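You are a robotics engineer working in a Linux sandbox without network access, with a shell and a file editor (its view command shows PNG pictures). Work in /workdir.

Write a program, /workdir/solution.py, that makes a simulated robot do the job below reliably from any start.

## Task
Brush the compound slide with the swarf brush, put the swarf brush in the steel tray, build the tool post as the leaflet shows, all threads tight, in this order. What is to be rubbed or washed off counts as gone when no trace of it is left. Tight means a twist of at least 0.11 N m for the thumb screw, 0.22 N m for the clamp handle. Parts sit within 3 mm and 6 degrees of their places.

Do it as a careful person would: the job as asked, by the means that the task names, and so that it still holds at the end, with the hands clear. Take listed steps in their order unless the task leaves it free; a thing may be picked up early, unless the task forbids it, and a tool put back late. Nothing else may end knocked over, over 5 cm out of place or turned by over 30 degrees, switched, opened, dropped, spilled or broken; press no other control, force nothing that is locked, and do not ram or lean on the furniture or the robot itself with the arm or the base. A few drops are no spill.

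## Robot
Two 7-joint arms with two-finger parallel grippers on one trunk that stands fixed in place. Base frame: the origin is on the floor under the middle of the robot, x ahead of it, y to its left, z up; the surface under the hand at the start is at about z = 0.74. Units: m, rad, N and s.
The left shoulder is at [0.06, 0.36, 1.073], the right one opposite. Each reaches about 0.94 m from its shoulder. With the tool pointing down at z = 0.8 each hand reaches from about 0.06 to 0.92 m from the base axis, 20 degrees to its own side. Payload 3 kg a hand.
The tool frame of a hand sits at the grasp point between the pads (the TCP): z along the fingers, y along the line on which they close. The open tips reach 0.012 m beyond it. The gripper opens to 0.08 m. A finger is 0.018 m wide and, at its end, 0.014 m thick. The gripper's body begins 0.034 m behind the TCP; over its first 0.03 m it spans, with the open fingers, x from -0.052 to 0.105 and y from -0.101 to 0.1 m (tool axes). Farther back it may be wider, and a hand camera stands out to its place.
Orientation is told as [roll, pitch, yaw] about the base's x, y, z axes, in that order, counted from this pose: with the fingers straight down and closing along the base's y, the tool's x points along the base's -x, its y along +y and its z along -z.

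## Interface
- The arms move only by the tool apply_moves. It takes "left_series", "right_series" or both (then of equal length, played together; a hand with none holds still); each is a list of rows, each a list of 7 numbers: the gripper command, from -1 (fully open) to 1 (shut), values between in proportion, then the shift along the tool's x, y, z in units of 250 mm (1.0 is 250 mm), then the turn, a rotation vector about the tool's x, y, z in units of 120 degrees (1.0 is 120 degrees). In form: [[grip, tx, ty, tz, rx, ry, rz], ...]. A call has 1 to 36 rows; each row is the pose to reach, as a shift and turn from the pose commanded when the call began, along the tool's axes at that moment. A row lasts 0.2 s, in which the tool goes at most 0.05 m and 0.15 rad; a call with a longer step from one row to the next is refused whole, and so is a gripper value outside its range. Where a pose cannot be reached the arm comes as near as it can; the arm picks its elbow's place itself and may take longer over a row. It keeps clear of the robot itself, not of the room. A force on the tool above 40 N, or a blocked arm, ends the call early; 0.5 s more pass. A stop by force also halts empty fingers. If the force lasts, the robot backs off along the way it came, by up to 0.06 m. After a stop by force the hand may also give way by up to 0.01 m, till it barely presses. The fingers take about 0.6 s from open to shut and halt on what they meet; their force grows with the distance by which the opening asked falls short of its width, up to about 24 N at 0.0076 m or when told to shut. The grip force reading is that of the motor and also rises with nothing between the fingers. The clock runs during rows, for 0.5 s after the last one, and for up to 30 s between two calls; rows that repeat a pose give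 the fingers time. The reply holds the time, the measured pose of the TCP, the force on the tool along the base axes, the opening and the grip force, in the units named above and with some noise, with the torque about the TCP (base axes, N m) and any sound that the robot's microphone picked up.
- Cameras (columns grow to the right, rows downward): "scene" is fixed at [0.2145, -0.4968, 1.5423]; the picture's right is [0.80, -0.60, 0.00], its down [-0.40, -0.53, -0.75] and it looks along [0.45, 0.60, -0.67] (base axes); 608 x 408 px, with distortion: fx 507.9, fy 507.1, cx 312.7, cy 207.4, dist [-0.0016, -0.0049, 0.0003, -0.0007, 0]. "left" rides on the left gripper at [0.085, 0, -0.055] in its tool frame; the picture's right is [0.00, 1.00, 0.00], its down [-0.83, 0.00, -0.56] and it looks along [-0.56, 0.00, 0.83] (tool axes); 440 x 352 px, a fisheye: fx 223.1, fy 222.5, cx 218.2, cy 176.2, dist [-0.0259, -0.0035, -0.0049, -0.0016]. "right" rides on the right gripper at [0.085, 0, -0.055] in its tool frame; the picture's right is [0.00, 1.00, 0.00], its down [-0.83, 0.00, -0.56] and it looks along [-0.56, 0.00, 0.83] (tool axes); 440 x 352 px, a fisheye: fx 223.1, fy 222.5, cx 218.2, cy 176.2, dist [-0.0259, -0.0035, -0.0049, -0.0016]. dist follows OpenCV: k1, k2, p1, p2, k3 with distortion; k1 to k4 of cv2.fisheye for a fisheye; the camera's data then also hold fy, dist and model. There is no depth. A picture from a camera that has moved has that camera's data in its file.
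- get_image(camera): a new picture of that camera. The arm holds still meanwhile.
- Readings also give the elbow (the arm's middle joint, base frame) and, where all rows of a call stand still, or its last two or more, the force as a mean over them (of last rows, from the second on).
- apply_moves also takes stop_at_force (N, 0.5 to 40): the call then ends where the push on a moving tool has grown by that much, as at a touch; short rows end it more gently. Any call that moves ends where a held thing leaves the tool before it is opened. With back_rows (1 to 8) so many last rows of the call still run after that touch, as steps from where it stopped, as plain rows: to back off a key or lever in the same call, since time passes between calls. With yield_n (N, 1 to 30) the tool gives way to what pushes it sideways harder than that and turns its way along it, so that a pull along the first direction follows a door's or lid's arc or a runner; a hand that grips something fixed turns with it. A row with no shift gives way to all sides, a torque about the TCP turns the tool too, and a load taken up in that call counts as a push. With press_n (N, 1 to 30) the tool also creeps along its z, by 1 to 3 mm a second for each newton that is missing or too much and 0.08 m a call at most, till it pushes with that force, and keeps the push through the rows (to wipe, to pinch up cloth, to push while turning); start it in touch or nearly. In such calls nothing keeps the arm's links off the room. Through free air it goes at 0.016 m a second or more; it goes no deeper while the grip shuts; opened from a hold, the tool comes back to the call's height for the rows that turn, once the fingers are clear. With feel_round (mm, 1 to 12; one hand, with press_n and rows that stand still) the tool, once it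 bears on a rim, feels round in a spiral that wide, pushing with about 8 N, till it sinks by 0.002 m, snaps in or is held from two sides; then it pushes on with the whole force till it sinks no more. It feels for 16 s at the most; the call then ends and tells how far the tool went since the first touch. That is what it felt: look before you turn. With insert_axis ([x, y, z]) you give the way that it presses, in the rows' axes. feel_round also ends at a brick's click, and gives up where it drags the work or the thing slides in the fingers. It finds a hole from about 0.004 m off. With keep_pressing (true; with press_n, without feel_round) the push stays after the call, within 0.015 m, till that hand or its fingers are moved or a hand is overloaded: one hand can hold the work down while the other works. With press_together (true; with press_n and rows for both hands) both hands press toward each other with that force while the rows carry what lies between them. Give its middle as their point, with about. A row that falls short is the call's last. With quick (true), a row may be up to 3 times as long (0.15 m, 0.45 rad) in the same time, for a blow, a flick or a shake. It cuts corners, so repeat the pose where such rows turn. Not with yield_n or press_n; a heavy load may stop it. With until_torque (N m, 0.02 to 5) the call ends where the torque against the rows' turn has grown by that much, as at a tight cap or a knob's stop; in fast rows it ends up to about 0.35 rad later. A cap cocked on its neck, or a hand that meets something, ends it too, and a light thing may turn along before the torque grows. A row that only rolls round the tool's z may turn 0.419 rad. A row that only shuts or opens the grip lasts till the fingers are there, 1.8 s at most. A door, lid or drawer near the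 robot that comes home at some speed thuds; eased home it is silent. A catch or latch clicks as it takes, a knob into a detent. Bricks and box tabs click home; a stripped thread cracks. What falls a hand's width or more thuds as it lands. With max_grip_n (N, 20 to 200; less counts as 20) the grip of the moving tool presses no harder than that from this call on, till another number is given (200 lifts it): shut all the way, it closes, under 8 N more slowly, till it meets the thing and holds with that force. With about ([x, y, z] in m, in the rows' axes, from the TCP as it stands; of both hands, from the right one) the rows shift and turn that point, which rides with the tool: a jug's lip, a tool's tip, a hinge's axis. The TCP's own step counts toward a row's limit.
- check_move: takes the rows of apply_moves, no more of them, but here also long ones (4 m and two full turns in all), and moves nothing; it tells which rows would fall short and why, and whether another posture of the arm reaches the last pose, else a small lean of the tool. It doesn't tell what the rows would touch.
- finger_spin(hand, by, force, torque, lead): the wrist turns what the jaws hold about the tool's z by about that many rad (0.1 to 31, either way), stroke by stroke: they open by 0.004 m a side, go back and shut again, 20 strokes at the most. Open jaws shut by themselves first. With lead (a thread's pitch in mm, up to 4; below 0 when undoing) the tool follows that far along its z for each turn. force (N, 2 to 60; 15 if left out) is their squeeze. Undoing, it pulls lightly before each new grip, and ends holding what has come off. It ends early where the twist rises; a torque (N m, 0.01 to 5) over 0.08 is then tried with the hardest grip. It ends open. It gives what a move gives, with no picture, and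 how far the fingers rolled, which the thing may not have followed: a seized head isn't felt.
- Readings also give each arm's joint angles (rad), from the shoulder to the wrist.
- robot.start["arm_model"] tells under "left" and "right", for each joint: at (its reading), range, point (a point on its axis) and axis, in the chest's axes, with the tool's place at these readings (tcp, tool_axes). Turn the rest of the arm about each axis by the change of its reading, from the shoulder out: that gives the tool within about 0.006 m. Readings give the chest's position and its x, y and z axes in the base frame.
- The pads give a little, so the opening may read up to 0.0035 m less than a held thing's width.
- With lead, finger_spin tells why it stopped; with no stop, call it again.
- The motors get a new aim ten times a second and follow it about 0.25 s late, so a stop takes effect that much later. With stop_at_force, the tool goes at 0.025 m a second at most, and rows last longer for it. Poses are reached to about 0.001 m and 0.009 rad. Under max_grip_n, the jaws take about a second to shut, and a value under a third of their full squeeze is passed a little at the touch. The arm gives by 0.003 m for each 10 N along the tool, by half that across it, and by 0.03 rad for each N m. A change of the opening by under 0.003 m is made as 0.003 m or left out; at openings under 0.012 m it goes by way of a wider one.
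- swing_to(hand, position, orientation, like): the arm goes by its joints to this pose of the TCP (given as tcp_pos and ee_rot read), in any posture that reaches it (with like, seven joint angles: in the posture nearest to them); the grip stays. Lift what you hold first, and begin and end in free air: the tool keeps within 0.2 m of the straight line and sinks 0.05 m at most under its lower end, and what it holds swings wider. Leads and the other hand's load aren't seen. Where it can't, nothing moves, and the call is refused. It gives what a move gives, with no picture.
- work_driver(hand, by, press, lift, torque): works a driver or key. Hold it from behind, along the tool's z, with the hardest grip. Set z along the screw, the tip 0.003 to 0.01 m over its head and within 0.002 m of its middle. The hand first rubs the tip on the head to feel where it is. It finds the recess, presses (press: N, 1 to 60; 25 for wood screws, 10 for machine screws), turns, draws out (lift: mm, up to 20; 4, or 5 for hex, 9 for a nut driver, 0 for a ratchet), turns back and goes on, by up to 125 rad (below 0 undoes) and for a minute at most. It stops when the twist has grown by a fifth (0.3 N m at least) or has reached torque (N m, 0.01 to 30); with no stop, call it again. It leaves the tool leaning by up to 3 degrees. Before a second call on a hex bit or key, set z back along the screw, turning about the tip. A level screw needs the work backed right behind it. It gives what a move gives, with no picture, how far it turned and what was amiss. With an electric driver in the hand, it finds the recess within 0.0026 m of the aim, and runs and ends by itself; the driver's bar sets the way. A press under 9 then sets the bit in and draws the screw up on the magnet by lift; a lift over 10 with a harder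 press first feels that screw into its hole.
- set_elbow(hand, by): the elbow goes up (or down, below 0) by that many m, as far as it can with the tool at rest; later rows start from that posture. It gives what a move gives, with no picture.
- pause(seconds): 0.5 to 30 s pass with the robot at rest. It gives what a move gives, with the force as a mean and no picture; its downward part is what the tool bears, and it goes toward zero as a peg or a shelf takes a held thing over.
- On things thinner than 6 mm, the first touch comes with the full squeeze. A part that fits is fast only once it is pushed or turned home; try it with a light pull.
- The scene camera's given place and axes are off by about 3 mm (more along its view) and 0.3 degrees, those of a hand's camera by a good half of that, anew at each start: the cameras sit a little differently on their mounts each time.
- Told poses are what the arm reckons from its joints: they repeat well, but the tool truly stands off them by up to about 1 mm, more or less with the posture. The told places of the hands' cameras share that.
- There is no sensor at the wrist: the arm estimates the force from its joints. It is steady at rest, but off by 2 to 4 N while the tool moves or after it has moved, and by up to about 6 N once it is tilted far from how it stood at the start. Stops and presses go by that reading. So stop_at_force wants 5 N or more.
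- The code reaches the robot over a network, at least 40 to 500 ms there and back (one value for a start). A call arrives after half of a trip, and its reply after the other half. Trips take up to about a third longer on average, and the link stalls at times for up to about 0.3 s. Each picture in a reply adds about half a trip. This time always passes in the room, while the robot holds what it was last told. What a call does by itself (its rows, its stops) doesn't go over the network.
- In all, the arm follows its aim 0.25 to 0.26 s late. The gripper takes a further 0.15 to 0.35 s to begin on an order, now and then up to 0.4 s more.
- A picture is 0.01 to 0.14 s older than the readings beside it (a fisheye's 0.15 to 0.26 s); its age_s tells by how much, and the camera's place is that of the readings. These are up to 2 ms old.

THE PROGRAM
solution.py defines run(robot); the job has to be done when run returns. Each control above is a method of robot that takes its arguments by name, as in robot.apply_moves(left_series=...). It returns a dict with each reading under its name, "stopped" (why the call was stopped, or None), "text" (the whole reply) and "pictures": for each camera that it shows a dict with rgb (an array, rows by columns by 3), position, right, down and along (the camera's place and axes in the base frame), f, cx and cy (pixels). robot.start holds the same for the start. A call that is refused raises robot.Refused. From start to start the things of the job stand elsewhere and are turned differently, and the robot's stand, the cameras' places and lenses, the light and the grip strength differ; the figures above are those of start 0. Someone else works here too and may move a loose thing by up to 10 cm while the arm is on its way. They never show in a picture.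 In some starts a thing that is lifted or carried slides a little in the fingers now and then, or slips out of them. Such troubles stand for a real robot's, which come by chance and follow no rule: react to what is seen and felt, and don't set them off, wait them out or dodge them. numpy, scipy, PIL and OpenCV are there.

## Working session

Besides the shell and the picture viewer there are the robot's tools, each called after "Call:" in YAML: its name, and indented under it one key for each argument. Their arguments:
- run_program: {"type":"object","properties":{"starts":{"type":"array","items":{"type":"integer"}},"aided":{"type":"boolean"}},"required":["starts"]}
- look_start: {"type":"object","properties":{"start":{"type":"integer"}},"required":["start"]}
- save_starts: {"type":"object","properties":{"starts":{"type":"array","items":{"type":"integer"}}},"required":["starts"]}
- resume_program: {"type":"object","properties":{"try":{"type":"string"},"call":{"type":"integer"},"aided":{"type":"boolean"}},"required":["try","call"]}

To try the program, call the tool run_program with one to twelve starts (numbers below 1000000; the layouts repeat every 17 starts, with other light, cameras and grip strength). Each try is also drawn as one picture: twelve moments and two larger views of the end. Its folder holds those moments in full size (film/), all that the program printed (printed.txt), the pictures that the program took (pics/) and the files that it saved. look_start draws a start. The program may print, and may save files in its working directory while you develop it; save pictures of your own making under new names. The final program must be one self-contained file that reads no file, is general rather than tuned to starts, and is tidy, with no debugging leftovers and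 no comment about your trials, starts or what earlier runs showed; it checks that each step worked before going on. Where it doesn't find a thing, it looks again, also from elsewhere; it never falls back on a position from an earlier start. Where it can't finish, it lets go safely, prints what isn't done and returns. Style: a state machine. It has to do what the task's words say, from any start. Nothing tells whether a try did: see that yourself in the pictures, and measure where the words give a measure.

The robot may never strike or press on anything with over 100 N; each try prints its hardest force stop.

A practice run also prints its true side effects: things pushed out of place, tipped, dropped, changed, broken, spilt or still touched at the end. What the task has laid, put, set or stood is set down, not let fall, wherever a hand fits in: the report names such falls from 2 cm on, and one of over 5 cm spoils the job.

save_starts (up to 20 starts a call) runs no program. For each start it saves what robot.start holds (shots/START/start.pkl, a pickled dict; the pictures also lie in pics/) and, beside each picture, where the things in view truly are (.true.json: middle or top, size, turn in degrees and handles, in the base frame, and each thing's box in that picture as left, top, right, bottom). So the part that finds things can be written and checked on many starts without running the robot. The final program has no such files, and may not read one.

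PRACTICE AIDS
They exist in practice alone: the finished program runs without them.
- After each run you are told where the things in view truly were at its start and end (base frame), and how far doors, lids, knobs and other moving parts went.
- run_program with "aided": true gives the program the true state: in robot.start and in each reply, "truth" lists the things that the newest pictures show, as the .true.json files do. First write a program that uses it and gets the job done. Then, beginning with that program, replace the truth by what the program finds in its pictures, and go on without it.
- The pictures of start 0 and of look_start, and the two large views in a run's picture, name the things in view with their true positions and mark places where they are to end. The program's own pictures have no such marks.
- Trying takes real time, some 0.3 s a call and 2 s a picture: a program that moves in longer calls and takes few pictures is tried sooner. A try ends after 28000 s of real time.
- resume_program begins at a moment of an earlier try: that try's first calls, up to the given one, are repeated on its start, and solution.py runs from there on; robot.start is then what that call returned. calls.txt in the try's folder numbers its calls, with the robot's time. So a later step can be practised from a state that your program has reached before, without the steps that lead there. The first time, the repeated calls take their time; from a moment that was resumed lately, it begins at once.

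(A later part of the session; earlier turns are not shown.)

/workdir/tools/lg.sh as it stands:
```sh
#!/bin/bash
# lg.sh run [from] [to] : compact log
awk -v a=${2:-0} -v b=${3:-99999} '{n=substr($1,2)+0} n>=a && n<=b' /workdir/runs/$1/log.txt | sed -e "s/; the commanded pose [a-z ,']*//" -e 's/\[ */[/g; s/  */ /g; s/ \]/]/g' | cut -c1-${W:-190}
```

```bash
cd /workdir && cat src/j*; W=170 tools/lg.sh 057_start19 | head -70; ls runs/058_start70/pics/*.png | sed 's/.*\///; s/.png//' | tr '\n' ' '
```

```text
# ---------------------------------------------------------------- keeping the bench up to date from pictures

TOOL_PLAY = (3, 3, 1, 0.01, 0.02, 0.05)
SEAT_PLAY = {RED_TOOL: TOOL_PLAY, BLUE_TOOL: TOOL_PLAY, TURRET: (1, 1, 2, 0.02, 0.02, 0.05),
             HANDLE: (0.5, 0.5, 2, 0.02, 0.02, 0.15)}


def find_bench(views):
    """The board and the leaflet, roughly, from pictures taken high above the table."""
    face = block((-140, 140), (-360, 285), (-15, 0), 'board')
    poses = spread_over(range(600, 900, 14), range(-350, 350, 14), 755, range(-16, 17, 4))
    pose, contrast = best_rectangle(views, (1, 1, -2), face, poses)
    board = Thing(BOARD, pose)
    outlined = fit({board: LEVEL, **{view.lens: MOUNT for view in views}}, views, [], (10, 6, 3))
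    trace('board', board.place, heading(board.pose), contrast, outlined)
    if contrast < 8:
        raise Setback('the board is not found')
    poses = board.pose @ spread_over(range(150, 300, 12), range(-300, 300, 12), -15, range(-20, 21, 4))
    leaflet = Thing(LEAFLET, best_rectangle(views, (0, 0, 1), LEAFLET.shapes[0], poses)[0])
    fit({leaflet: LEVEL * 2}, views, [board], (10, 6, 3))
    return Bench(board, leaflet)


def calibrate(bench, views, arms):
    """Find how the cameras sit on their mounts, from what is known to lie level, and the fingers before them."""
    slack = {thing: LEVEL for thing in [bench.board, bench.leaflet] + bench.spare(SLIDE)}
    fit({**slack, **{arm.lens: MOUNT * 1.5 for arm in arms}}, views, bench.scene(), (5, 3, 2) if bench.things else (8, 5, 3, 2))
    for arm in arms:
        offsets = []
        for view in (view for view in views if view.lens is arm.lens):
            told = view.hand.pose @ inv(arm.offset)
            pads, hand = Thing(PADS, told), view.hand
            view.hand = Thing(Kind('hand', HOUSING), told)
            fit({pads: pivoting(pads, told, (1, 1.5, 0.7, 0.001, 0.001, 0.001))}, [view], [])
            view.hand = hand
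            offsets.append(point_in(inv(told), pads.place))
        arm.pads = np.median(offsets, 0)
        trace('calibration', arm.side, step_between(np.eye(4), arm.lens.pose) * np.repeat([1, 57.3], 3), 'pads', arm.pads, np.std(offsets, 0))


def confirm(bench, thing, views):
    """Fit a thing anew near where it was; tell whether the views still show it there.

    The slide is fitted without the parts on it, since these have some play. A pull on the handle may have turned it.
    """
    whole, others = (Thing(SLIDE, thing.pose), [thing]) if thing.kind is SLIDE else (bench.whole(thing), bench.group(thing))
    scene = bench.scene(*others)
    for view in views:
        view.expect(scene)
    if support(whole.kind, whole.pose[None], views)[1][0] < 0.01 * norm(whole.kind.skin[1]).sum():
        return True
    if thing in bench.fitted.values():
        offers = [Thing(whole.kind, whole.pose @ turn('z', angle)) for angle in (0, -4, 4)]
        merits = [fit({offer: LEVEL * (0.12, 0.12, 1, 1, 1, 0.15)}, views, scene) for offer in offers]
        outlined, whole = max(merits), offers[np.argmax(merits)]
    elif thing.kind in (SLIDE, TRAY):
        angles = np.array([0, 4, 8] if any(part.kind is HANDLE for part in bench.group(thing)) else [0])
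        offers = [Thing(whole.kind, twirled(whole.pose, point_in(whole.pose, (-45, 0, 0)), -angle)) for angle in angles]
        merits = [fit({offer: LEVEL * (0.3, 0.3, 1, 1, 1, 0.1)}, views, scene) for offer in offers]
        outlined, whole = max(merits), offers[np.argmax(merits - 0.1 * np.sign(angles))]
    else:
        outlined = refine(whole, views, scene, bench.terrain(*others), (8, 5, 3, 2))[0]
    share = coloured(whole, views)[1]
    trace('confirm', thing.kind.name, outlined, share, step_between(thing.pose, whole.pose) * np.repeat([1, 57.3], 3))
    seen('confirm', views, [whole], scene)
    if outlined + 0.3 * max(share, -0.6) < (0.55 if len(views) > 1 else 0.45) or outlined < 0.35:
        return False
    bench.move(thing, whole.pose)
    return True


def find_nearby(bench, thing, views):
    """Search for a thing round where it was thought to be; tell whether it is found."""
    found = search([thing.kind], views, bench.scene(thing))
    trace('refound', [other.place for other in found])
    if not found or norm(found[0].place - thing.place) > 125:
        return False
    thing.pose = found[0].pose
    return True


def track(bench, thing, views):
    """Follow a thing. If it is gone it is forgotten, unless it belongs to the post: that is searched for as a whole."""
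    if confirm(bench, thing, nearest_views(views, thing.place + 8 * UP, 4)):
        return
    if thing.kind is SLIDE or thing in bench.fitted.values():
        for whole in search([bench.whole(thing).kind], views, bench.scene(*bench.group(thing))):
            bench.move(thing, whole.pose)
    else:
        bench.things.remove(thing)


def find_things(bench, views, arms):
    """Keep what the views bear out, and search them for all that is missing."""
    for thing in [thing for thing in bench.things if thing.kind is TURRET or thing not in bench.fitted.values()]:
        track(bench, thing, views)
    searches = [(tier, False, bench.mirages) for tier in TIERS] + [(sum(TIERS, []), True, bench.mirages)]
    searches += [(sum(TIERS, []), any_look, ()) for any_look in (False, True) if bench.mirages]
    for tier, any_look, shunned in searches:
        missing = list((Counter(tier) - Counter(thing.kind for thing in bench.things)).elements())
        if missing:
            bench.things += search(missing, views, bench.scene(), any_look, shunned)
        if SLIDE in missing and not bench.fitted:
            calibrate(bench, views, arms)
    trace('found', len(bench.things), 'missing', [kind.name for kind in Counter(sum(TIERS, [])) - Counter(thing.kind for thing in bench.things)])


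def check_hold(bench, arm, view):
    """Find how the load lies between the pads: as it was grasped, unless the view speaks clearly for a slip."""
    load, pads, scene = arm.load, arm.pose @ shift(z=4), bench.scene(arm.load)
    grasped = Thing(load.kind, arm.pose @ arm.grasped)
    view.expect(scene)

    def in_sight(thing):
        return len(find_edges(view, thing, scene + [thing], 2).points)

    def tried(pose, spreads, reaches):
        thing = Thing(load.kind, pose)
        outlined = fit({thing: pivoting(thing, pads, spreads)}, [view], scene, reaches)
        slip = step_between(pads, thing.pose @ inv(grasped.pose) @ pads)
        merit = (outlined - 0.35 + 0.3 * coloured(thing, [view])[1]) * min(in_sight(thing) / (in_sight(grasped) + 1), 1)
        return merit - 0.012 * norm(slip[:3]) - 0.25 * norm(slip[3:]), thing.pose

    slides = [pads @ shift(x, 0, z) @ turn('y', angle) @ inv(pads) @ grasped.pose
              for x in (-10, -5, 0, 5, 10) for z in (-4, 0, 4, 8) for angle in range(-42, 43, 6)]
    gained, shown = support(load.kind, np.array(slides), [view], 3)
    starts = [grasped.pose, load.pose] + [slides[i] for i in np.argsort(-gained / (shown + shown.mean() + 1e-6))[:3]]
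    kept = tried(grasped.pose, (0.3, 0.3, 0.3, 0.005, 0.005, 0.005), (3, 2))
    slid = max((tried(pose, (2, 0.3, 2, 0.01, 0.12, 0.01), (8, 5, 3, 2)) for pose in starts), key=lambda offer: offer[0])
    moved = norm(apply(slid[1] - grasped.pose, load.kind.skin[0])).max()
    if max(kept[0], slid[0]) > 0.15 and in_sight(load) > 7:
        load.pose = (slid if slid[0] - kept[0] > max(0.15, 5 / in_sight(load)) and moved > 2.7 else kept)[1]
    trace('hold', load.kind.name, 'points', in_sight(grasped), 'kept', kept[0], 'slid', slid[0], step_between(np.eye(4), inv(pads) @ slid[1] @ inv(grasped.pose) @ pads)[[0, 2, 4]] * (1, 1, 57.3), 'SLID' if load.pose is slid[1] else '', 'opening', arm.opening)
    seen('hold', [view], [load], scene)
    arm.hold = inv(arm.pose) @ load.pose


def with_lever(seated, views):
    """This pose of the handle, turned to where the lever's outline shows best."""
    def shown(pose):
        edges = [find_edges(view, Thing(LEVER, pose), [Thing(HANDLE, pose)], 3) for view in views]
        return sum((found.match(np.zeros(len(found.points)), 1.5)[1] - 0.3).sum() for found in edges)
    return max((seated @ turn('z', angle) for angle in range(0, 360, 3)), key=shown)


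def misfit(bench, part, seated, views):
    """Fit a part that should sit at one of these poses; tell how far off it is, where 1 is just allowed."""
    scene, whole = bench.scene(*bench.group(part)), bench.whole(part)
    for view in views:
        view.expect(scene)
    spreads = SEAT_PLAY.get(part.kind, (0.5, 0.5, 2, 0.02, 0.02, 0.05))

    def tried(pose, start):
        found = Thing(whole.kind, pose @ start)
        outlined = fit({found: pivoting(found, pose, spreads)}, views, scene, (8, 5, 3, 2))
        return outlined + 0.3 * coloured(found, views)[1], outlined, found, pose

    starts = [turn('z', angle) for angle in ((0, -4, 4) if part.kind in SEAT_PLAY else (0,))]
    if part.kind in TOOLS:
        strays = spread_over(range(-28, 29, 4), range(-8, 9, 2), 0, range(-15, 16, 3))
        starts.append(strays[np.argmax(support(part.kind, seated[0] @ strays, views, 3)[0])])
    offers = itertools.starmap(tried, itertools.product(seated, starts))
    _, outlined, found, pose = max(offers, key=lambda offer: offer[0])
    off = step_between(pose, found.pose)
    trace('seat', part.kind.name, outlined, coloured(found, views)[1], off * np.repeat([1, 57.3], 3))
    seen('seat', views, [found], scene)
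    if outlined < 0.35:
        return np.inf
    bench.move(part, nudged(pose, off * (1, 1, 0, 0, 0, 1)))
    return max(norm(off[:3]) / 3, np.degrees(norm(off[3:5] if part.kind is HANDLE else off[3:])) / 6)


def swarf_grain(slide, view):
    """The fine light and dark pattern on the part of the slide where the swarf lies, zero where it is hidden."""
    xs, ys = np.mgrid[-46:46:0.7, -40:40:0.7]
    points = apply(slide.pose, SWARF + np.dstack([xs, ys, 0 * xs]))
    pixels = view.project(points)
    shown = sample(view.depth, pixels) > norm(points - view.eye) - 5
    inside = ndimage.binary_erosion(shown, iterations=4) & (np.abs(xs) < 36) & (np.abs(ys) < 30.5)
    light = np.log(sample(view.rgb, pixels).mean(2) + 10) * inside
    fine, coarse = (ndimage.gaussian_filter(light, width) / (ndimage.gaussian_filter(1.0 * inside, width) + 1e-6)
                    for width in (0.8, 2.4))
    swarfed(light, (fine - coarse) * inside)
    return (fine - coarse) * inside


def swarf_left(first, now):
    """The share of its first pattern that is left in the worst quarter of the swarf; what is hidden counts as left."""
    both = (first != 0) & (now != 0)
    quarters = [(xs, ys) for xs in (slice(66), slice(66, None)) for ys in (slice(57), slice(57, None))]
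    shares = [(first * now)[part].sum() / (first * first * both)[part].sum() if both[part].sum() > 300 else 1.0
              for part in quarters if np.count_nonzero(first[part]) > 600]
    trace('swarf left', np.array(shares), [int(both[part].sum()) for part in quarters])
    return max(shares, default=1.0)
[0 0s] ==== ORIENT index pin real 0s
[0 0s] board [743.36 64.07 755.] 0.04 45.26172 0.58
[0 0s] ==== SURVEY index pin real 0s
[31 63s] calibration left [0.24 1.17 3.42 -0.26 0.1 0.2] pads [0.13 0.25 1.07] [0.22 0.08 0.18]
[31 63s] calibration right [1.36 1.16 -2.32 -0.19 -0.19 0.02] pads [-0.01 0.46 0.91] [0.18 0.24 0.13]
[31 63s] calibration left [0.33 1.57 3.29 -0.17 0.1 0.2] pads [-0.04 0.32 0.92] [0.22 0.08 0.18]
[31 63s] calibration right [1.36 1.28 -2.5 -0.16 -0.2 0.02] pads [-0.06 0.42 0.86] [0.17 0.24 0.15]
[31 63s] found 15 missing []
[31 63s] ==== FIT index pin real 98s
[31 63s] pick index pin right cost 20.63 at pick 0.79 flaw 0.66 arrival inf tilt 2.18 grasp [-10.5 0. 8.] [1. 0. 0.] 8.0 17.2
[38 104s] confirm index pin 0.58 0.7 [0.34 -2.02 -0. 0. 0. -1.34]
[38 104s] truth index pin err [1.3 0.3 -0.3] tilt 90/90 yaw 96/93.0 z 0.744 
[38 104s] pick index pin right cost 20.65 at pick 0.79 flaw 0.66 arrival inf tilt 2.17 grasp [-10.5 0. 8.] [1. 0. 0.] 8.0 17.2
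[42 114s] reached [-0.19 -0.1 0.04]
[43 115s] grip index pin 6.8 for 8.0 [0.5 -1.6 0.7]
[44 118s] drop stop 19.53 [709.31 -82.93 758.5] tilt 0.07 run 0 lift 0
[47 127s] hold index pin points 30 kept 0.05 slid 0.26 [-0.75 -0.63 5.24] opening 6.8
[47 127s] truth index pin err [-0.6 1.1 -0.2] tilt 90/90 yaw 90/-135.0 z 0.786 
[49 134s] sank stopped in row 18 [0.38 0.09 0.25] [-0.8 0.2 -0.5] 6.8
[51 137s] pick index pin right cost 14.7 at pick 1.94 flaw 2.63 arrival inf tilt 29.94 grasp [11.49 0. 5.1] [-0.87 0. -0.5] 8.0 21.1
[56 167s] elbow [-0.32 0.7 0.68 1.64 0.04 1.18 -2.09] [0.23 0.58 -0. 1.62 0.46 1.26 -2.34]
[57 169s] swung [0.21 0.58 0.03 1.62 0.44 1.25 -2.33] 0.54
[61 174s] confirm index pin 0.51 0.62 [0.43 -0.54 0.01 0.03 0.05 -1.02]
[61 174s] truth index pin err [-0.3 0.5 -0.5] tilt 90/90 yaw 43/-135.0 z 0.759 
[61 174s] pick index pin right cost 14.37 at pick 1.94 flaw 2.63 arrival inf tilt 30.0 grasp [11.49 0. 5.1] [-0.87 0. -0.5] 8.0 21.1
[65 186s] reached [0.17 -0.29 0.]
[66 188s] grip index pin 6.8 for 8.0 [0.1 -0.2 1.2]
[67 189s] drop stop 9.96 [770.62 21.39 791.47] tilt 60.01 run 0 lift 0
[69 195s] hold index pin points 22 kept -0.04 slid -0.01 [-10.22 -0.59 -43.87] opening 6.8
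[69 195s] truth index pin err [0.9 -0.8 -0.6] tilt 0/1 yaw 180/-57.0 z 0.806 
[69 195s] confirm compound slide 0.76 0.81 [-0.59 0.08 -0. 0.01 -0. 0.25]
[69 195s] truth compound slide err [0.3 0.5 0.3] tilt 0/0 yaw 90/-90.0 z 0.803 
[71 202s] sank stopped in row 18 [-0.01 0.1 -0.67] [4.2 0.5 -3.7] 6.8
[73 205s] pick index pin left cost 4.1 at pick 0.19 flaw 1.71 arrival 2.2 tilt 0.02 grasp [-0. 0. 15.5] [0. 0. -1.] 8.0 21.1
[74 210s] elbow [1.31 1.18 -1.1 1.64 -0.96 -0.14 -1.09] [0.54 0.77 -0. 1.58 -1.92 0.5 -0.89]
[75 212s] swung [0.55 0.76 -0.01 1.58 -1.92 0.49 -0.89] 0.86
[84 232s] confirm index pin 0.75 0.28 [-0.16 1.52 -0. -0.02 0.01 -0.]
[84 232s] truth index pin err [0.1 1. 0.5] tilt 0/0 yaw 180/-56.0 z 0.791 
[84 232s] pick index pin left cost 4.05 at pick 0.13 flaw 1.71 arrival 2.2 tilt 0.0 grasp [-0. 0. 15.5] [0. 0. -1.] 8.0 21.1
[88 242s] reached [-0.06 0.19 0.12]
[89 243s] grip index pin 6.8 for 8.0 [-0.1 0.7 0.3]
[90 245s] drop goal 2.16 [789.31 65.47 778.98] tilt 0.02 run 0 lift 0
[92 248s] hold index pin points 22 kept 0.28 slid 0.46 [-0.02 0.35 -4.67] opening 6.8
[92 248s] truth index pin err [-0.2 0.6 0.] tilt 0/0 yaw -45/-56.0 z 0.862 
[92 248s] confirm compound slide 0.77 0.85 [0.95 0.51 -0. 0. -0. -0.23]
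[92 248s] truth compound slide err [1. 1. 0.3] tilt 0/0 yaw 90/-90.0 z 0.803 
[94 255s] sank stopped in row 15 [0.52 -0.3 11.85] [0.3 0.3 -0.2] 6.8
[94 255s] drop goal 2.2 [790.18 65.9 778.98] tilt 0.02 run 0 lift 0
[96 257s] hold index pin points 22 kept 0.23 slid 0.35 [-0.64 -0.98 0.69] opening 6.8
[96 257s] truth index pin err [0.5 0.8 -0.3] tilt 0/2 yaw -45/-56.0 z 0.862 
[96 257s] confirm compound slide 0.78 0.86 [-0.27 -0.26 -0. 0. -0. 0.01]
[96 257s] truth compound slide err [0.7 0.7 0.3] tilt 0/0 yaw 90/-90.0 z 0.803 
[98 267s] sank stopped in row 27 [0.17 0.33 0.35] [-0.3 1.1 1.] 6.8
[99 267s] hold index pin points 0 kept -0.0 slid -0.0 [0. 0. -0.] opening 6.8
[99 267s] truth index pin err [1.1 0.9 -0.7] tilt 0/2 yaw -45/-57.0 z 0.78 
[103 272s] seat index pin 0.0 0.0 [0. 0. 0. 0. 0. 0.]
[103 272s] truth index pin err [0.9 0.6 -0.] tilt 0/0 yaw 90/-57.0 z 0.779 
[108 280s] seat index pin 0.76 0.31 [0.03 0.15 -0.22 -0.12 -0.04 0.]
[108 280s] truth index pin err [0.9 0.8 -0.2] tilt 0/0 yaw 90/-57.0 z 0.779 
[108 280s] ==== FINISH real 295s
[109 286s] END real 298s
000_left 000_right 000_scene 005_left 008_left 010_left 014_left 017_left 019_left 026_right 028_right 031_right 035_right 038_right 040_right 047_left 049_left 052_left 062_left 066_left 074_right 077_right 079_right 089_right 096_right 106_right 113_left 115_left 118_left 128_left 130_left 139_left 147_left 149_left 156_left 162_left 164_left 166_left 170_left 172_left 174_left 180_right 182_right 184_right 187_right 189_right 191_right 197_right 201_right 203_right 216_right 219_right 221_right 224_right 228_right 230_right 236_left 238_left 240_left 243_left 248_left 250_left 255_right 258_right 260_right 271_right 283_left 285_left 287_left 292_left 299_left 301_left 303_left 307_left 309_left 311_left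 316_right 318_right 320_right 323_right 326_right 328_right 334_left 336_left 338_left 343_left 345_left 347_left 350_left 355_left 357_left 362_right 364_right 366_right 369_right 373_right 375_right 379_right 381_right 383_right 394_right 396_right 398_right 402_right 404_right 406_right 411_left 413_left 415_left 418_left 420_left 422_left 428_right 430_right 432_right 442_right 444_right 446_right 449_right 452_right 456_right 461_left 463_left 465_left 468_left 472_left 474_left 480_right 482_right 484_right 494_right 496_right 498_right 501_right 503_right 505_right 511_left 513_left 515_left 518_left 520_left 522_left 525_left 527_left 529_left 
```

Call:
save_starts:
  starts: [67,69,70,71]

```text
shots/67: start.pkl, pics/000_scene.true.json, pics/000_right.true.json, pics/000_left.true.json
shots/69: start.pkl, pics/000_scene.true.json, pics/000_right.true.json, pics/000_left.true.json
shots/70: start.pkl, pics/000_scene.true.json, pics/000_right.true.json, pics/000_left.true.json
shots/71: start.pkl, pics/000_scene.true.json, pics/000_right.true.json, pics/000_left.true.json
```

```bash
cd /workdir && cat src/f* src/d*; cat runs/058_start70/pics/180_right.json
```

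```text
# ---------------------------------------------------------------- finding things

class Terrain:
    """The height of the things' tops over each square millimetre round a middle point."""
    HALF = np.array([350, 700])

    def __init__(self, middle, things):
        self.corner, self.level = np.round(middle[:2]) - self.HALF, middle[2]
        self.roofs = [thing for thing in things if overhangs(thing, self.level)]
        self.top = np.zeros(2 * self.HALF, np.float32)
        self.widened = {0: self.top}
        for shape in (shape for thing in things for shape in thing.shapes()):
            corners = shape.corners()[:, :2] - self.corner
            low, high = (np.clip(c, 0, 2 * self.HALF).astype(int) for c in (corners.min(0), corners.max(0) + 1))
            top = self.top[low[0]:high[0], low[1]:high[1]]
            if shape.form == 'block' and min(shape.half[:2]) > 100 and shape.pose[2, 2] > 0.9999:
                outline = cv2.convexHull(np.int32(np.round(corners - low)[:, ::-1]))
                np.maximum(top, cv2.fillConvexPoly(top * 0, outline, shape.pose[2, 3] + shape.half[2]), out=top)
            elif top.size:
                starts = np.dstack([*np.mgrid[low[0]:high[0], low[1]:high[1]], np.full(top.shape, 2000.0)])
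                near, far = shape.span(starts + (*self.corner, 0), -UP)
                np.maximum(top, np.where(near < far, 2000 - near, 0), out=top)

    def height(self, points, margin=0):
        """The highest top within the margin of each point."""
        if margin not in self.widened:
            disc = np.hypot(*np.mgrid[-margin:margin + 1, -margin:margin + 1]) <= margin + 0.3
            self.widened[margin] = cv2.dilate(self.top, disc.astype(np.uint8))
        cells = np.clip(points[..., :2] - self.corner + 0.5, 0, 2 * self.HALF - 1).astype(int)
        return self.widened[margin][cells[..., 0], cells[..., 1]]

    def covers(self, thing):
        points = apply(thing.pose, thing.kind.skin[0])
        return np.any(Terrain(thing.place, self.roofs).height(points) > points[:, 2] + 12)

    def settled(self, kind, poses):
        """The poses moved straight up or down until the thing touches."""
        solid = kind.skin[0][kind.skin[2] != 'shade']
        points = apply(poses, solid[thinned(len(solid), 250)])
        poses = poses.copy()
        poses[:, 2, 3] += (self.height(points) - points[..., 2]).max(1)
        return poses


def overhangs(thing, level):
    """Whether this is a tool so high over the board's level that other things may lie under its ends."""
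    return thing.kind in TOOLS and thing.place[2] > level + 35


def thinned(count, most):
    return np.random.default_rng(0).permutation(count)[:most]


def nearest_views(views, point, count):
    """The views that show a point best."""
    def worth(view):
        toward = point - view.eye
        return (sample(view.depth, view.project(point)) > norm(toward) - 30) * (unit(toward) @ view.pose[:3, 2]) / norm(toward)
    return sorted(views, key=worth, reverse=True)[:count]


def support(kind, poses, views, detail=10):
    """For each pose: the area in mm2 that speaks for it less that against it, and the area in sight.

    Bright steel shows as such only where it mirrors the room; where it mirrors the table it hardly stands out.
    """
    chosen = thinned(len(kind.skin[0]), int(detail * max(kind.radius, 40)))
    points, normals, looks = (column[chosen] for column in kind.skin)
    patches = norm(normals) * len(kind.skin[0]) / len(chosen)
    points, normals = apply(poses, points), unit(normals) @ np.swapaxes(poses[:, :3, :3], 1, 2)
    weights = np.array([norm(view.eye - points[0, 0]) ** -2 for view in views])
    gained, shown = 0, 0
    for view, weight in zip(views, weights / weights.sum()):
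        back = unit(view.eye - points)
        facing = np.maximum(dot(normals, back), 0)
        pixels, dim = view.project(points), 2 * facing * normals[..., 2] < back[..., 2]
        areas = weight * patches * facing * (sample(view.depth, pixels) > norm(points - view.eye) - 6)
        for look in np.unique(looks):
            here = looks == look
            values = sample(view.evidence(look), pixels[:, here])
            if look == 'chrome':
                values = np.where(dim[:, here], sample(view.evidence('mirror'), pixels[:, here]), values)
            gained = gained + (areas[:, here] * values).sum(1)
        shown = shown + areas.sum(1)
    return gained, shown


class Spots:
    """Places just over the table top where several views agree on a look that was not expected."""

    def __init__(self, views, terrain, board):
        xs, ys = np.mgrid[-196:200:2.0, -500:500:2.0]
        self.floor = apply(board.pose, np.dstack([xs, ys, 0 * xs]))
        self.floor[..., 2] = terrain.height(self.floor)
        self.layers = []
        for height in (4, 11, 22, 42):
            points, sights = self.floor + height * UP, []
            for view in views:
                close = np.nonzero(norm(points - view.eye) < 330)
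                pixels, reach = view.project(points[close]), norm(points[close] - view.eye)
                sights.append((view, close, pixels, (sample(view.depth, pixels) > reach - 6) * (200 / reach) ** 2))
            self.layers.append(sights)

    def best(self, shape, look):
        """The middles of the patches of this shape's size that have most of the look."""
        maps = []
        for sights in self.layers:
            gained, weight = np.zeros((2, *self.floor.shape[:2]), np.float32)
            for view, close, pixels, weights in sights:
                gained[close] += weights * sample(view.evidence(look), pixels)
                weight[close] += weights
            maps.append(ndimage.gaussian_filter((gained - 0.3) / (weight + 0.3), 0.2 * np.median(shape.half)))
        merit, spots = np.max(maps, 0) + 0.65, []
        for _ in range({'chrome': 10, 'odd': 10, 'dark': 3, 'brass': 4}.get(look, 1)):
            spot = self.floor[np.unravel_index(merit.argmax(), merit.shape)]
            peak = merit.max()
            if peak <= 0:
                break
            for _ in range(5):
                around = norm((self.floor - spot)[..., :2]) < max(1.2 * shape.half.max(), 10)
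                weights = np.maximum(merit[around] - peak / 2, 1e-6)
                spot = weights @ self.floor[around] / weights.sum()
            merit[around] = 0
            spots.append(spot)
        return spots


def tilted(tilt):
    about_y, about_x = tilt if isinstance(tilt, tuple) else (tilt, 0)
    return turn('y', about_y) @ turn('x', about_x)


def orientations(kind):
    """All the ways that a thing may lie, about 15 degrees apart."""
    poses = []
    for tilt in (*kind.rests, *kind.leans):
        upright = tilt in (0, 180)
        headings = np.arange(0, (kind.repeat or 1) if upright else 360, 10 if kind.radius > 45 else 15)
        poses += [turn('z', angle) @ tilted(tilt) for angle in headings]
    return np.array(poses)


def climb(kind, pose, views, terrain, stride):
    """A pose near this one that the views speak for more."""
    moves = [(x, y, 0, 0, 0, z) for x, y, z in itertools.product((0, -1, 1), repeat=3)]
    if kind.leans:
        moves += [(x * way, y * way, 0, y, -x, 0) for x, y, _ in circle(1, 0.8) for way in (-0.5, 0, 0.5)]
    moves = np.array(moves) * np.repeat([1, 1.5 / kind.radius], 3)
    step = stride
    for _ in range(12):
        poses = np.array([nudged(pose, move * step) for move in moves])
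        poses = terrain.settled(kind, poses) if terrain else poses
        best = np.argmax(support(kind, poses, views, 3.75)[0])
        pose, step = poses[best], step if best else step / 2
        if step < stride / 5:
            break
    return pose


def guesses(kind, shape, spot, views, terrain):
    """The few most likely poses of a thing, one shape of which shows at this spot."""
    stride = 1.2 * kind.spacing
    turned = orientations(kind) @ shift(*-shape.pose[:3, 3])
    reach = range(-1, 2) if len(turned) > 60 else range(-2, 3)
    poses = np.array([shift(*spot + (stride * x, stride * y, 0)) @ turned for x in reach for y in reach])
    poses = terrain.settled(kind, poses.reshape(-1, 4, 4))
    poses = poses[np.argsort(-support(kind, poses, views, 2)[0])]
    chosen = []
    while len(poses) and len(chosen) < 3:
        chosen.append(climb(kind, poses[0], views, terrain, stride / 1.5))
        axis = 2 if kind.repeat == 0 else 0
        poses = poses[angle_between(poses[:, :3, axis], poses[0, :3, axis]) > 28]
    return np.array(chosen)


def level_out(thing, terrain):
    """Put a thing that nearly rests flat on what is under it exactly so; tell whether it does."""
    kind, axis = thing.kind, thing.pose[:3, 2]
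    tilt = angle_between(axis, UP)
    tilts = [*kind.rests, *(180 - rest for rest in kind.rests if kind in REVERSIBLE)]
    for rest in tilts:
        if abs(tilt - rest) < min(250 / kind.radius, 15) and (kind is not SCREW or abs(tilt - rest) < 6):
            pose = nudged(thing.pose, np.r_[0, 0, 0, unit(np.cross(UP, axis)) * np.radians(rest - tilt)])
            points = apply(pose, np.concatenate([kind.creases[:, 0], kind.skin[0]]))
            lowest = points[:, 2].min()
            floors = terrain.height(points[points[:, 2] < lowest + 0.7])
            floor = floors[np.argmin(np.abs(floors - lowest))]
            if abs(floor - lowest) < 3 and np.mean(np.abs(floors - floor) < 1) > 0.3:
                thing.pose = shift(z=floor - lowest) @ pose
                return True
    return False


def stand_up(thing, board):
    """Put a round thing that is nearly upright on one of its stands exactly so; tell whether it is."""
    axis = thing.pose[:3, 2] * (np.sign(thing.pose[2, 2]) if thing.kind in REVERSIBLE else 1)
    for stand in STANDS.get(thing.kind, []) if thing.kind.repeat == 0 and angle_between(axis, UP) < 12 else []:
        off = point_in(board.pose, stand[:3, 3]) - thing.place
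        if norm(off) < 3.5:
            thing.pose = nudged(thing.pose, np.r_[0, 0, off[2], np.cross(axis, UP)])
            return True
    return False


def touch_down(thing, board):
    """Put the lowest point of a leaning thing on the board or the table, if it is nearly so; returns that point."""
    points = apply(thing.pose, np.concatenate([thing.kind.creases[:, 0], thing.kind.skin[0]]))
    foot = points[points[:, 2].argmin()]
    gap = min(foot[2] - board.place[2] - (0, TABLE_TOP), key=abs)
    if thing.kind.leans and abs(gap) < 4:
        thing.pose = shift(z=-gap) @ thing.pose
        return shift(*foot - gap * UP)
    return None


def refine(thing, views, scene, terrain, reaches=(5, 3, 2)):
    """Fit a loose thing to the views; returns how well the edges and the colours bear it out."""
    tilting = 0.6 if thing.kind.leans else 0.04
    outlined = fit({thing: FREE * (1, 1, 0.3, tilting, tilting, 1)}, views, scene, reaches)
    if stand_up(thing, scene[0]) or level_out(thing, terrain):
        outlined = fit({thing: LEVEL}, views, scene, (3, 2))
    elif (foot := touch_down(thing, scene[0])) is not None:
        outlined = fit({thing: pivoting(thing, foot, (8, 8, 0.2, 0.15, 0.15, 0.3))}, views, scene, (3, 2))
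    return outlined, *coloured(thing, views)


def coloured(thing, views):
    """The area that speaks for the thing by its colours, and what share that is of the area in sight."""
    (gained,), (shown,) = support(thing.kind, thing.pose[None], views)
    return gained, gained / (shown + 1)


def convincing(outlined, share):
    return outlined > 0.5 and share > 0 and outlined + 0.5 * share > 0.67


def overlap(first, second):
    points = np.vstack([apply(first.pose, first.kind.skin[0]), [shape.pose[:3, 3] for shape in first.shapes()]])
    return min(shape.distance(points).min() for shape in second.shapes()) < -2


def on_stand(kind, stand, views):
    """The most likely pose of a thing that is on this stand."""
    poses = stand @ np.array([turn('z', angle) for angle in np.arange(0, kind.repeat or 1, 5)])
    return poses[[np.argmax(support(kind, poses, views)[0])]]


def search(wanted, views, scene, any_look=False, shunned=()):
    """Find things of the wanted kinds, as many of each as it is listed, among what the scene doesn't explain.

    Nothing is taken for a thing where another one of its kind is already, or is among the shunned ones.
    """
    for view in views:
        view.expect(scene)
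    board = scene[0]
    terrain = Terrain(board.place, [thing for thing in scene if not overhangs(thing, board.place[2])])
    bare = Terrain(board.place, [Thing(Kind('board', BOARD.shapes[:1] + TABLE.shapes), board.pose)])
    spots, offers = Spots(views, terrain, board), []
    for kind in dict.fromkeys(wanted):
        ground, reaches = bare if kind.radius > 130 else terrain, (14, 9, 5, 3, 2) if kind.radius > 100 else (5, 3, 2)
        leads = [(shape, spot) for shape in kind.shapes if shape is kind.shapes[0] or shape.form == 'ball'
                 for spot in spots.best(shape, 'odd' if any_look else shape.look)]
        leads += [(None, board.pose @ stand) for stand in STANDS.get(kind, [])]
        for shape, lead in leads:
            best_views = nearest_views(views, lead + 10 * UP if shape else lead[:3, 3], 5)
            poses = guesses(kind, shape, lead, best_views[:3], ground) if shape else on_stand(kind, lead, best_views)
            gained = support(kind, poses, best_views)[0]
            for pose in poses[gained > max(0.5 * gained.max(), 0)]:
                thing = Thing(kind, pose)
                outlined, gained, share = refine(thing, best_views, scene, terrain, reaches)
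                offered(thing, outlined, gained, share)
                twins = [other for other in (*scene, *shunned) if other.kind is kind]
                if convincing(outlined, share) and not any(overlap(thing, twin) for twin in twins):
                    offers.append((gained / share * (share + 0.2) * (outlined - 0.3) ** 2, thing))
    found, missing = [], list(wanted)
    for _, thing in sorted(offers, key=lambda offer: -offer[0]):
        if thing.kind in missing and not any(overlap(thing, other) or overlap(other, thing) for other in found):
            found.append(thing)
            missing.remove(thing.kind)
    return found


def best_rectangle(views, shade, face, poses):
    """The pose at which a block's upper face has most of a shade within its rim, as against just outside it."""
    points, _, first, second = face.creases(45).transpose(1, 0, 2)
    upper = np.maximum(first @ face.pose[:3, 2], second @ face.pose[:3, 2]) > 0.9
    points, outward = points[upper], (first + second - face.pose[:3, 2])[upper]
    contrast = 0
    for view in views:
        image = cv2.GaussianBlur(view.rgb @ np.float32(shade), (0, 0), 2.5)
        inner, outer = (sample(image, view.project(apply(poses, points + side * outward))) for side in (-14, 14))
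        contrast = contrast + np.clip(inner - outer, -20, 60).mean(1)
    return poses[np.argmax(contrast)], contrast.max() / len(views)


def spread_over(xs, ys, height, headings):
    places = np.array([shift(x, y, height) for x in xs for y in ys])
    return (places[:, None] @ np.array([turn('z', angle) for angle in headings])).reshape(-1, 4, 4)


# ---------------------------------------------------------------- fitting models to pictures

@dataclass
class Edges:
    """Points of a thing's outline in one view, with the picture's edges found across each."""
    points: np.ndarray
    slopes: np.ndarray
    offsets: np.ndarray
    strengths: np.ndarray

    def match(self, moved, width):
        """For an outline moved by so many pixels: where the edges near it lie, and how sure that is."""
        weights = self.strengths * np.exp(-0.5 * ((self.offsets - moved[:, None]) / width) ** 2)
        total = weights.sum(1) + 1e-9
        return (weights * self.offsets).sum(1) / total, total / (total + 0.5)


def find_edges(view, thing, things, reach):
    points, tangents, first, second = thing.outline(view.eye).transpose(1, 0, 2)
    facing = np.array([dot(normal, view.eye - points) > 0 for normal in (first, second)])
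    outward = unit(first + second)
    keep = facing.any(0)
    keep[keep] = view.shows((points + 0.4 * outward)[keep], things)
    points, tangents, outward = points[keep], tangents[keep], outward[keep]
    gradients = view.gradients(points)
    along = np.einsum('ni,nij->nj', tangents, gradients)
    across = unit(along[:, ::-1] * (1, -1))
    across *= np.where(np.einsum('ni,nij,nj->n', outward, gradients, across) < 0, -1, 1)[:, None]
    steps = np.arange(-reach - 1.0, reach + 1.1, 0.5)
    lines = view.project(points)[:, None] + steps[:, None] * across[:, None]
    profile = sum(sample(view.rgb, lines + side * unit(along)[:, None]) for side in (-0.8, 0.8))
    level = profile.mean((1, 2))[:, None] + 100
    rise = norm(profile[:, 2:] - profile[:, :-2]) / level
    before, peak, after = rise[:, :-2], rise[:, 1:-1], rise[:, 2:]
    offsets = steps[2:-2] + 0.25 * np.clip((after - before) / np.maximum(2 * peak - before - after, 1e-6), -1, 1)
    strengths = (peak > before) * (peak >= after) * peak ** 2 / (peak ** 2 + 0.08 ** 2)
    strengths *= np.minimum(norm(along) / 0.5, 1)[:, None]
    return Edges(points, np.einsum('nij,nj->ni', gradients, across), offsets, strengths)


FREE = np.array([8, 8, 8, 0.3, 0.3, 0.3])
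LEVEL = np.array([8, 8, 0.05, 0.001, 0.001, 0.3])
MOUNT = np.array([1.5, 1.5, 1.5, 0.005, 0.005, 0.005])


def pivoting(thing, pivot, spreads):
    """The slack of a thing that shifts along and turns about the axes of the pivot by about so much."""
    axes = pivot[:3, :3]
    steps = np.block([[axes, np.cross(axes.T, thing.place - pivot[:3, 3]).T], [0 * axes, axes]]) * spreads
    return steps @ steps.T


def fit(slack, views, others, reaches=(5, 3, 2)):
    """Move things and lenses until outlines lie on the pictures' edges.

    slack gives for each how far it is likely off: three shifts and three turns, or a 6 x 6 covariance.
    Returns the share of the outlines that has found an edge.
    """
    movers = list(slack)
    slots = {mover: slice(6 * i, 6 * i + 6) for i, mover in enumerate(movers)}
    anchors = {mover: mover.pose if isinstance(mover, Thing) else np.eye(4) for mover in movers}
    things = [mover for mover in movers if isinstance(mover, Thing)]
    scene = things + [thing for thing in others if thing not in slack]
    stiffness = np.zeros((6 * len(movers),) * 2)
    for mover, spread in slack.items():
        stiffness[slots[mover], slots[mover]] = inv(np.diag(spread ** 2) if spread.ndim == 1 else spread)
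    for reach in reaches:
        found, blocks = [], []
        for view, thing in itertools.product(views, things):
            edges = find_edges(view, thing, scene, reach)
            rows = np.zeros((len(edges.points), len(stiffness)))
            rows[:, slots[thing]] = np.c_[edges.slopes, np.cross(edges.points - thing.place, edges.slopes)]
            if view.lens in slack:
                axes, turning = view.told[:3, :3], np.cross(edges.points - view.eye, edges.slopes)
                rows[:, slots[view.lens]] = -np.c_[edges.slopes @ axes, turning @ axes]
            found.append(edges)
            blocks.append(rows)
        edges = Edges(*(np.concatenate([getattr(e, name) for e in found]) for name in Edges.__annotations__))
        rows, step = np.concatenate(blocks), np.zeros(len(stiffness))
        if not len(rows):
            return 0.0
        strayed = np.concatenate([step_between(anchors[mover], mover.pose) for mover in movers])
        for width in np.geomspace(0.6 * reach, max(0.2 * reach, 0.6), 10):
            targets, sureness = edges.match(rows @ step, width)
            weighted = rows.T * sureness / 4
            step = np.linalg.solve(weighted @ rows + stiffness, weighted @ targets - stiffness @ strayed)
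        for mover in movers:
            mover.pose = nudged(mover.pose, step[slots[mover]])
    return 1.5 * edges.match(rows @ step, 0.7)[1].mean()
{"position": [0.5757, -0.2819, 0.9443], "right": [-0.0038, 1.0, -0.0033], "down": [0.8289, 0.0049, 0.5594], "along": [0.5594, -0.0007, -0.8289], "f": 223.1, "cx": 218.2, "cy": 176.2, "fy": 222.5, "dist": [-0.0259, -0.0035, -0.0049, -0.0016], "model": "fisheye", "age_s": 0.158}
```

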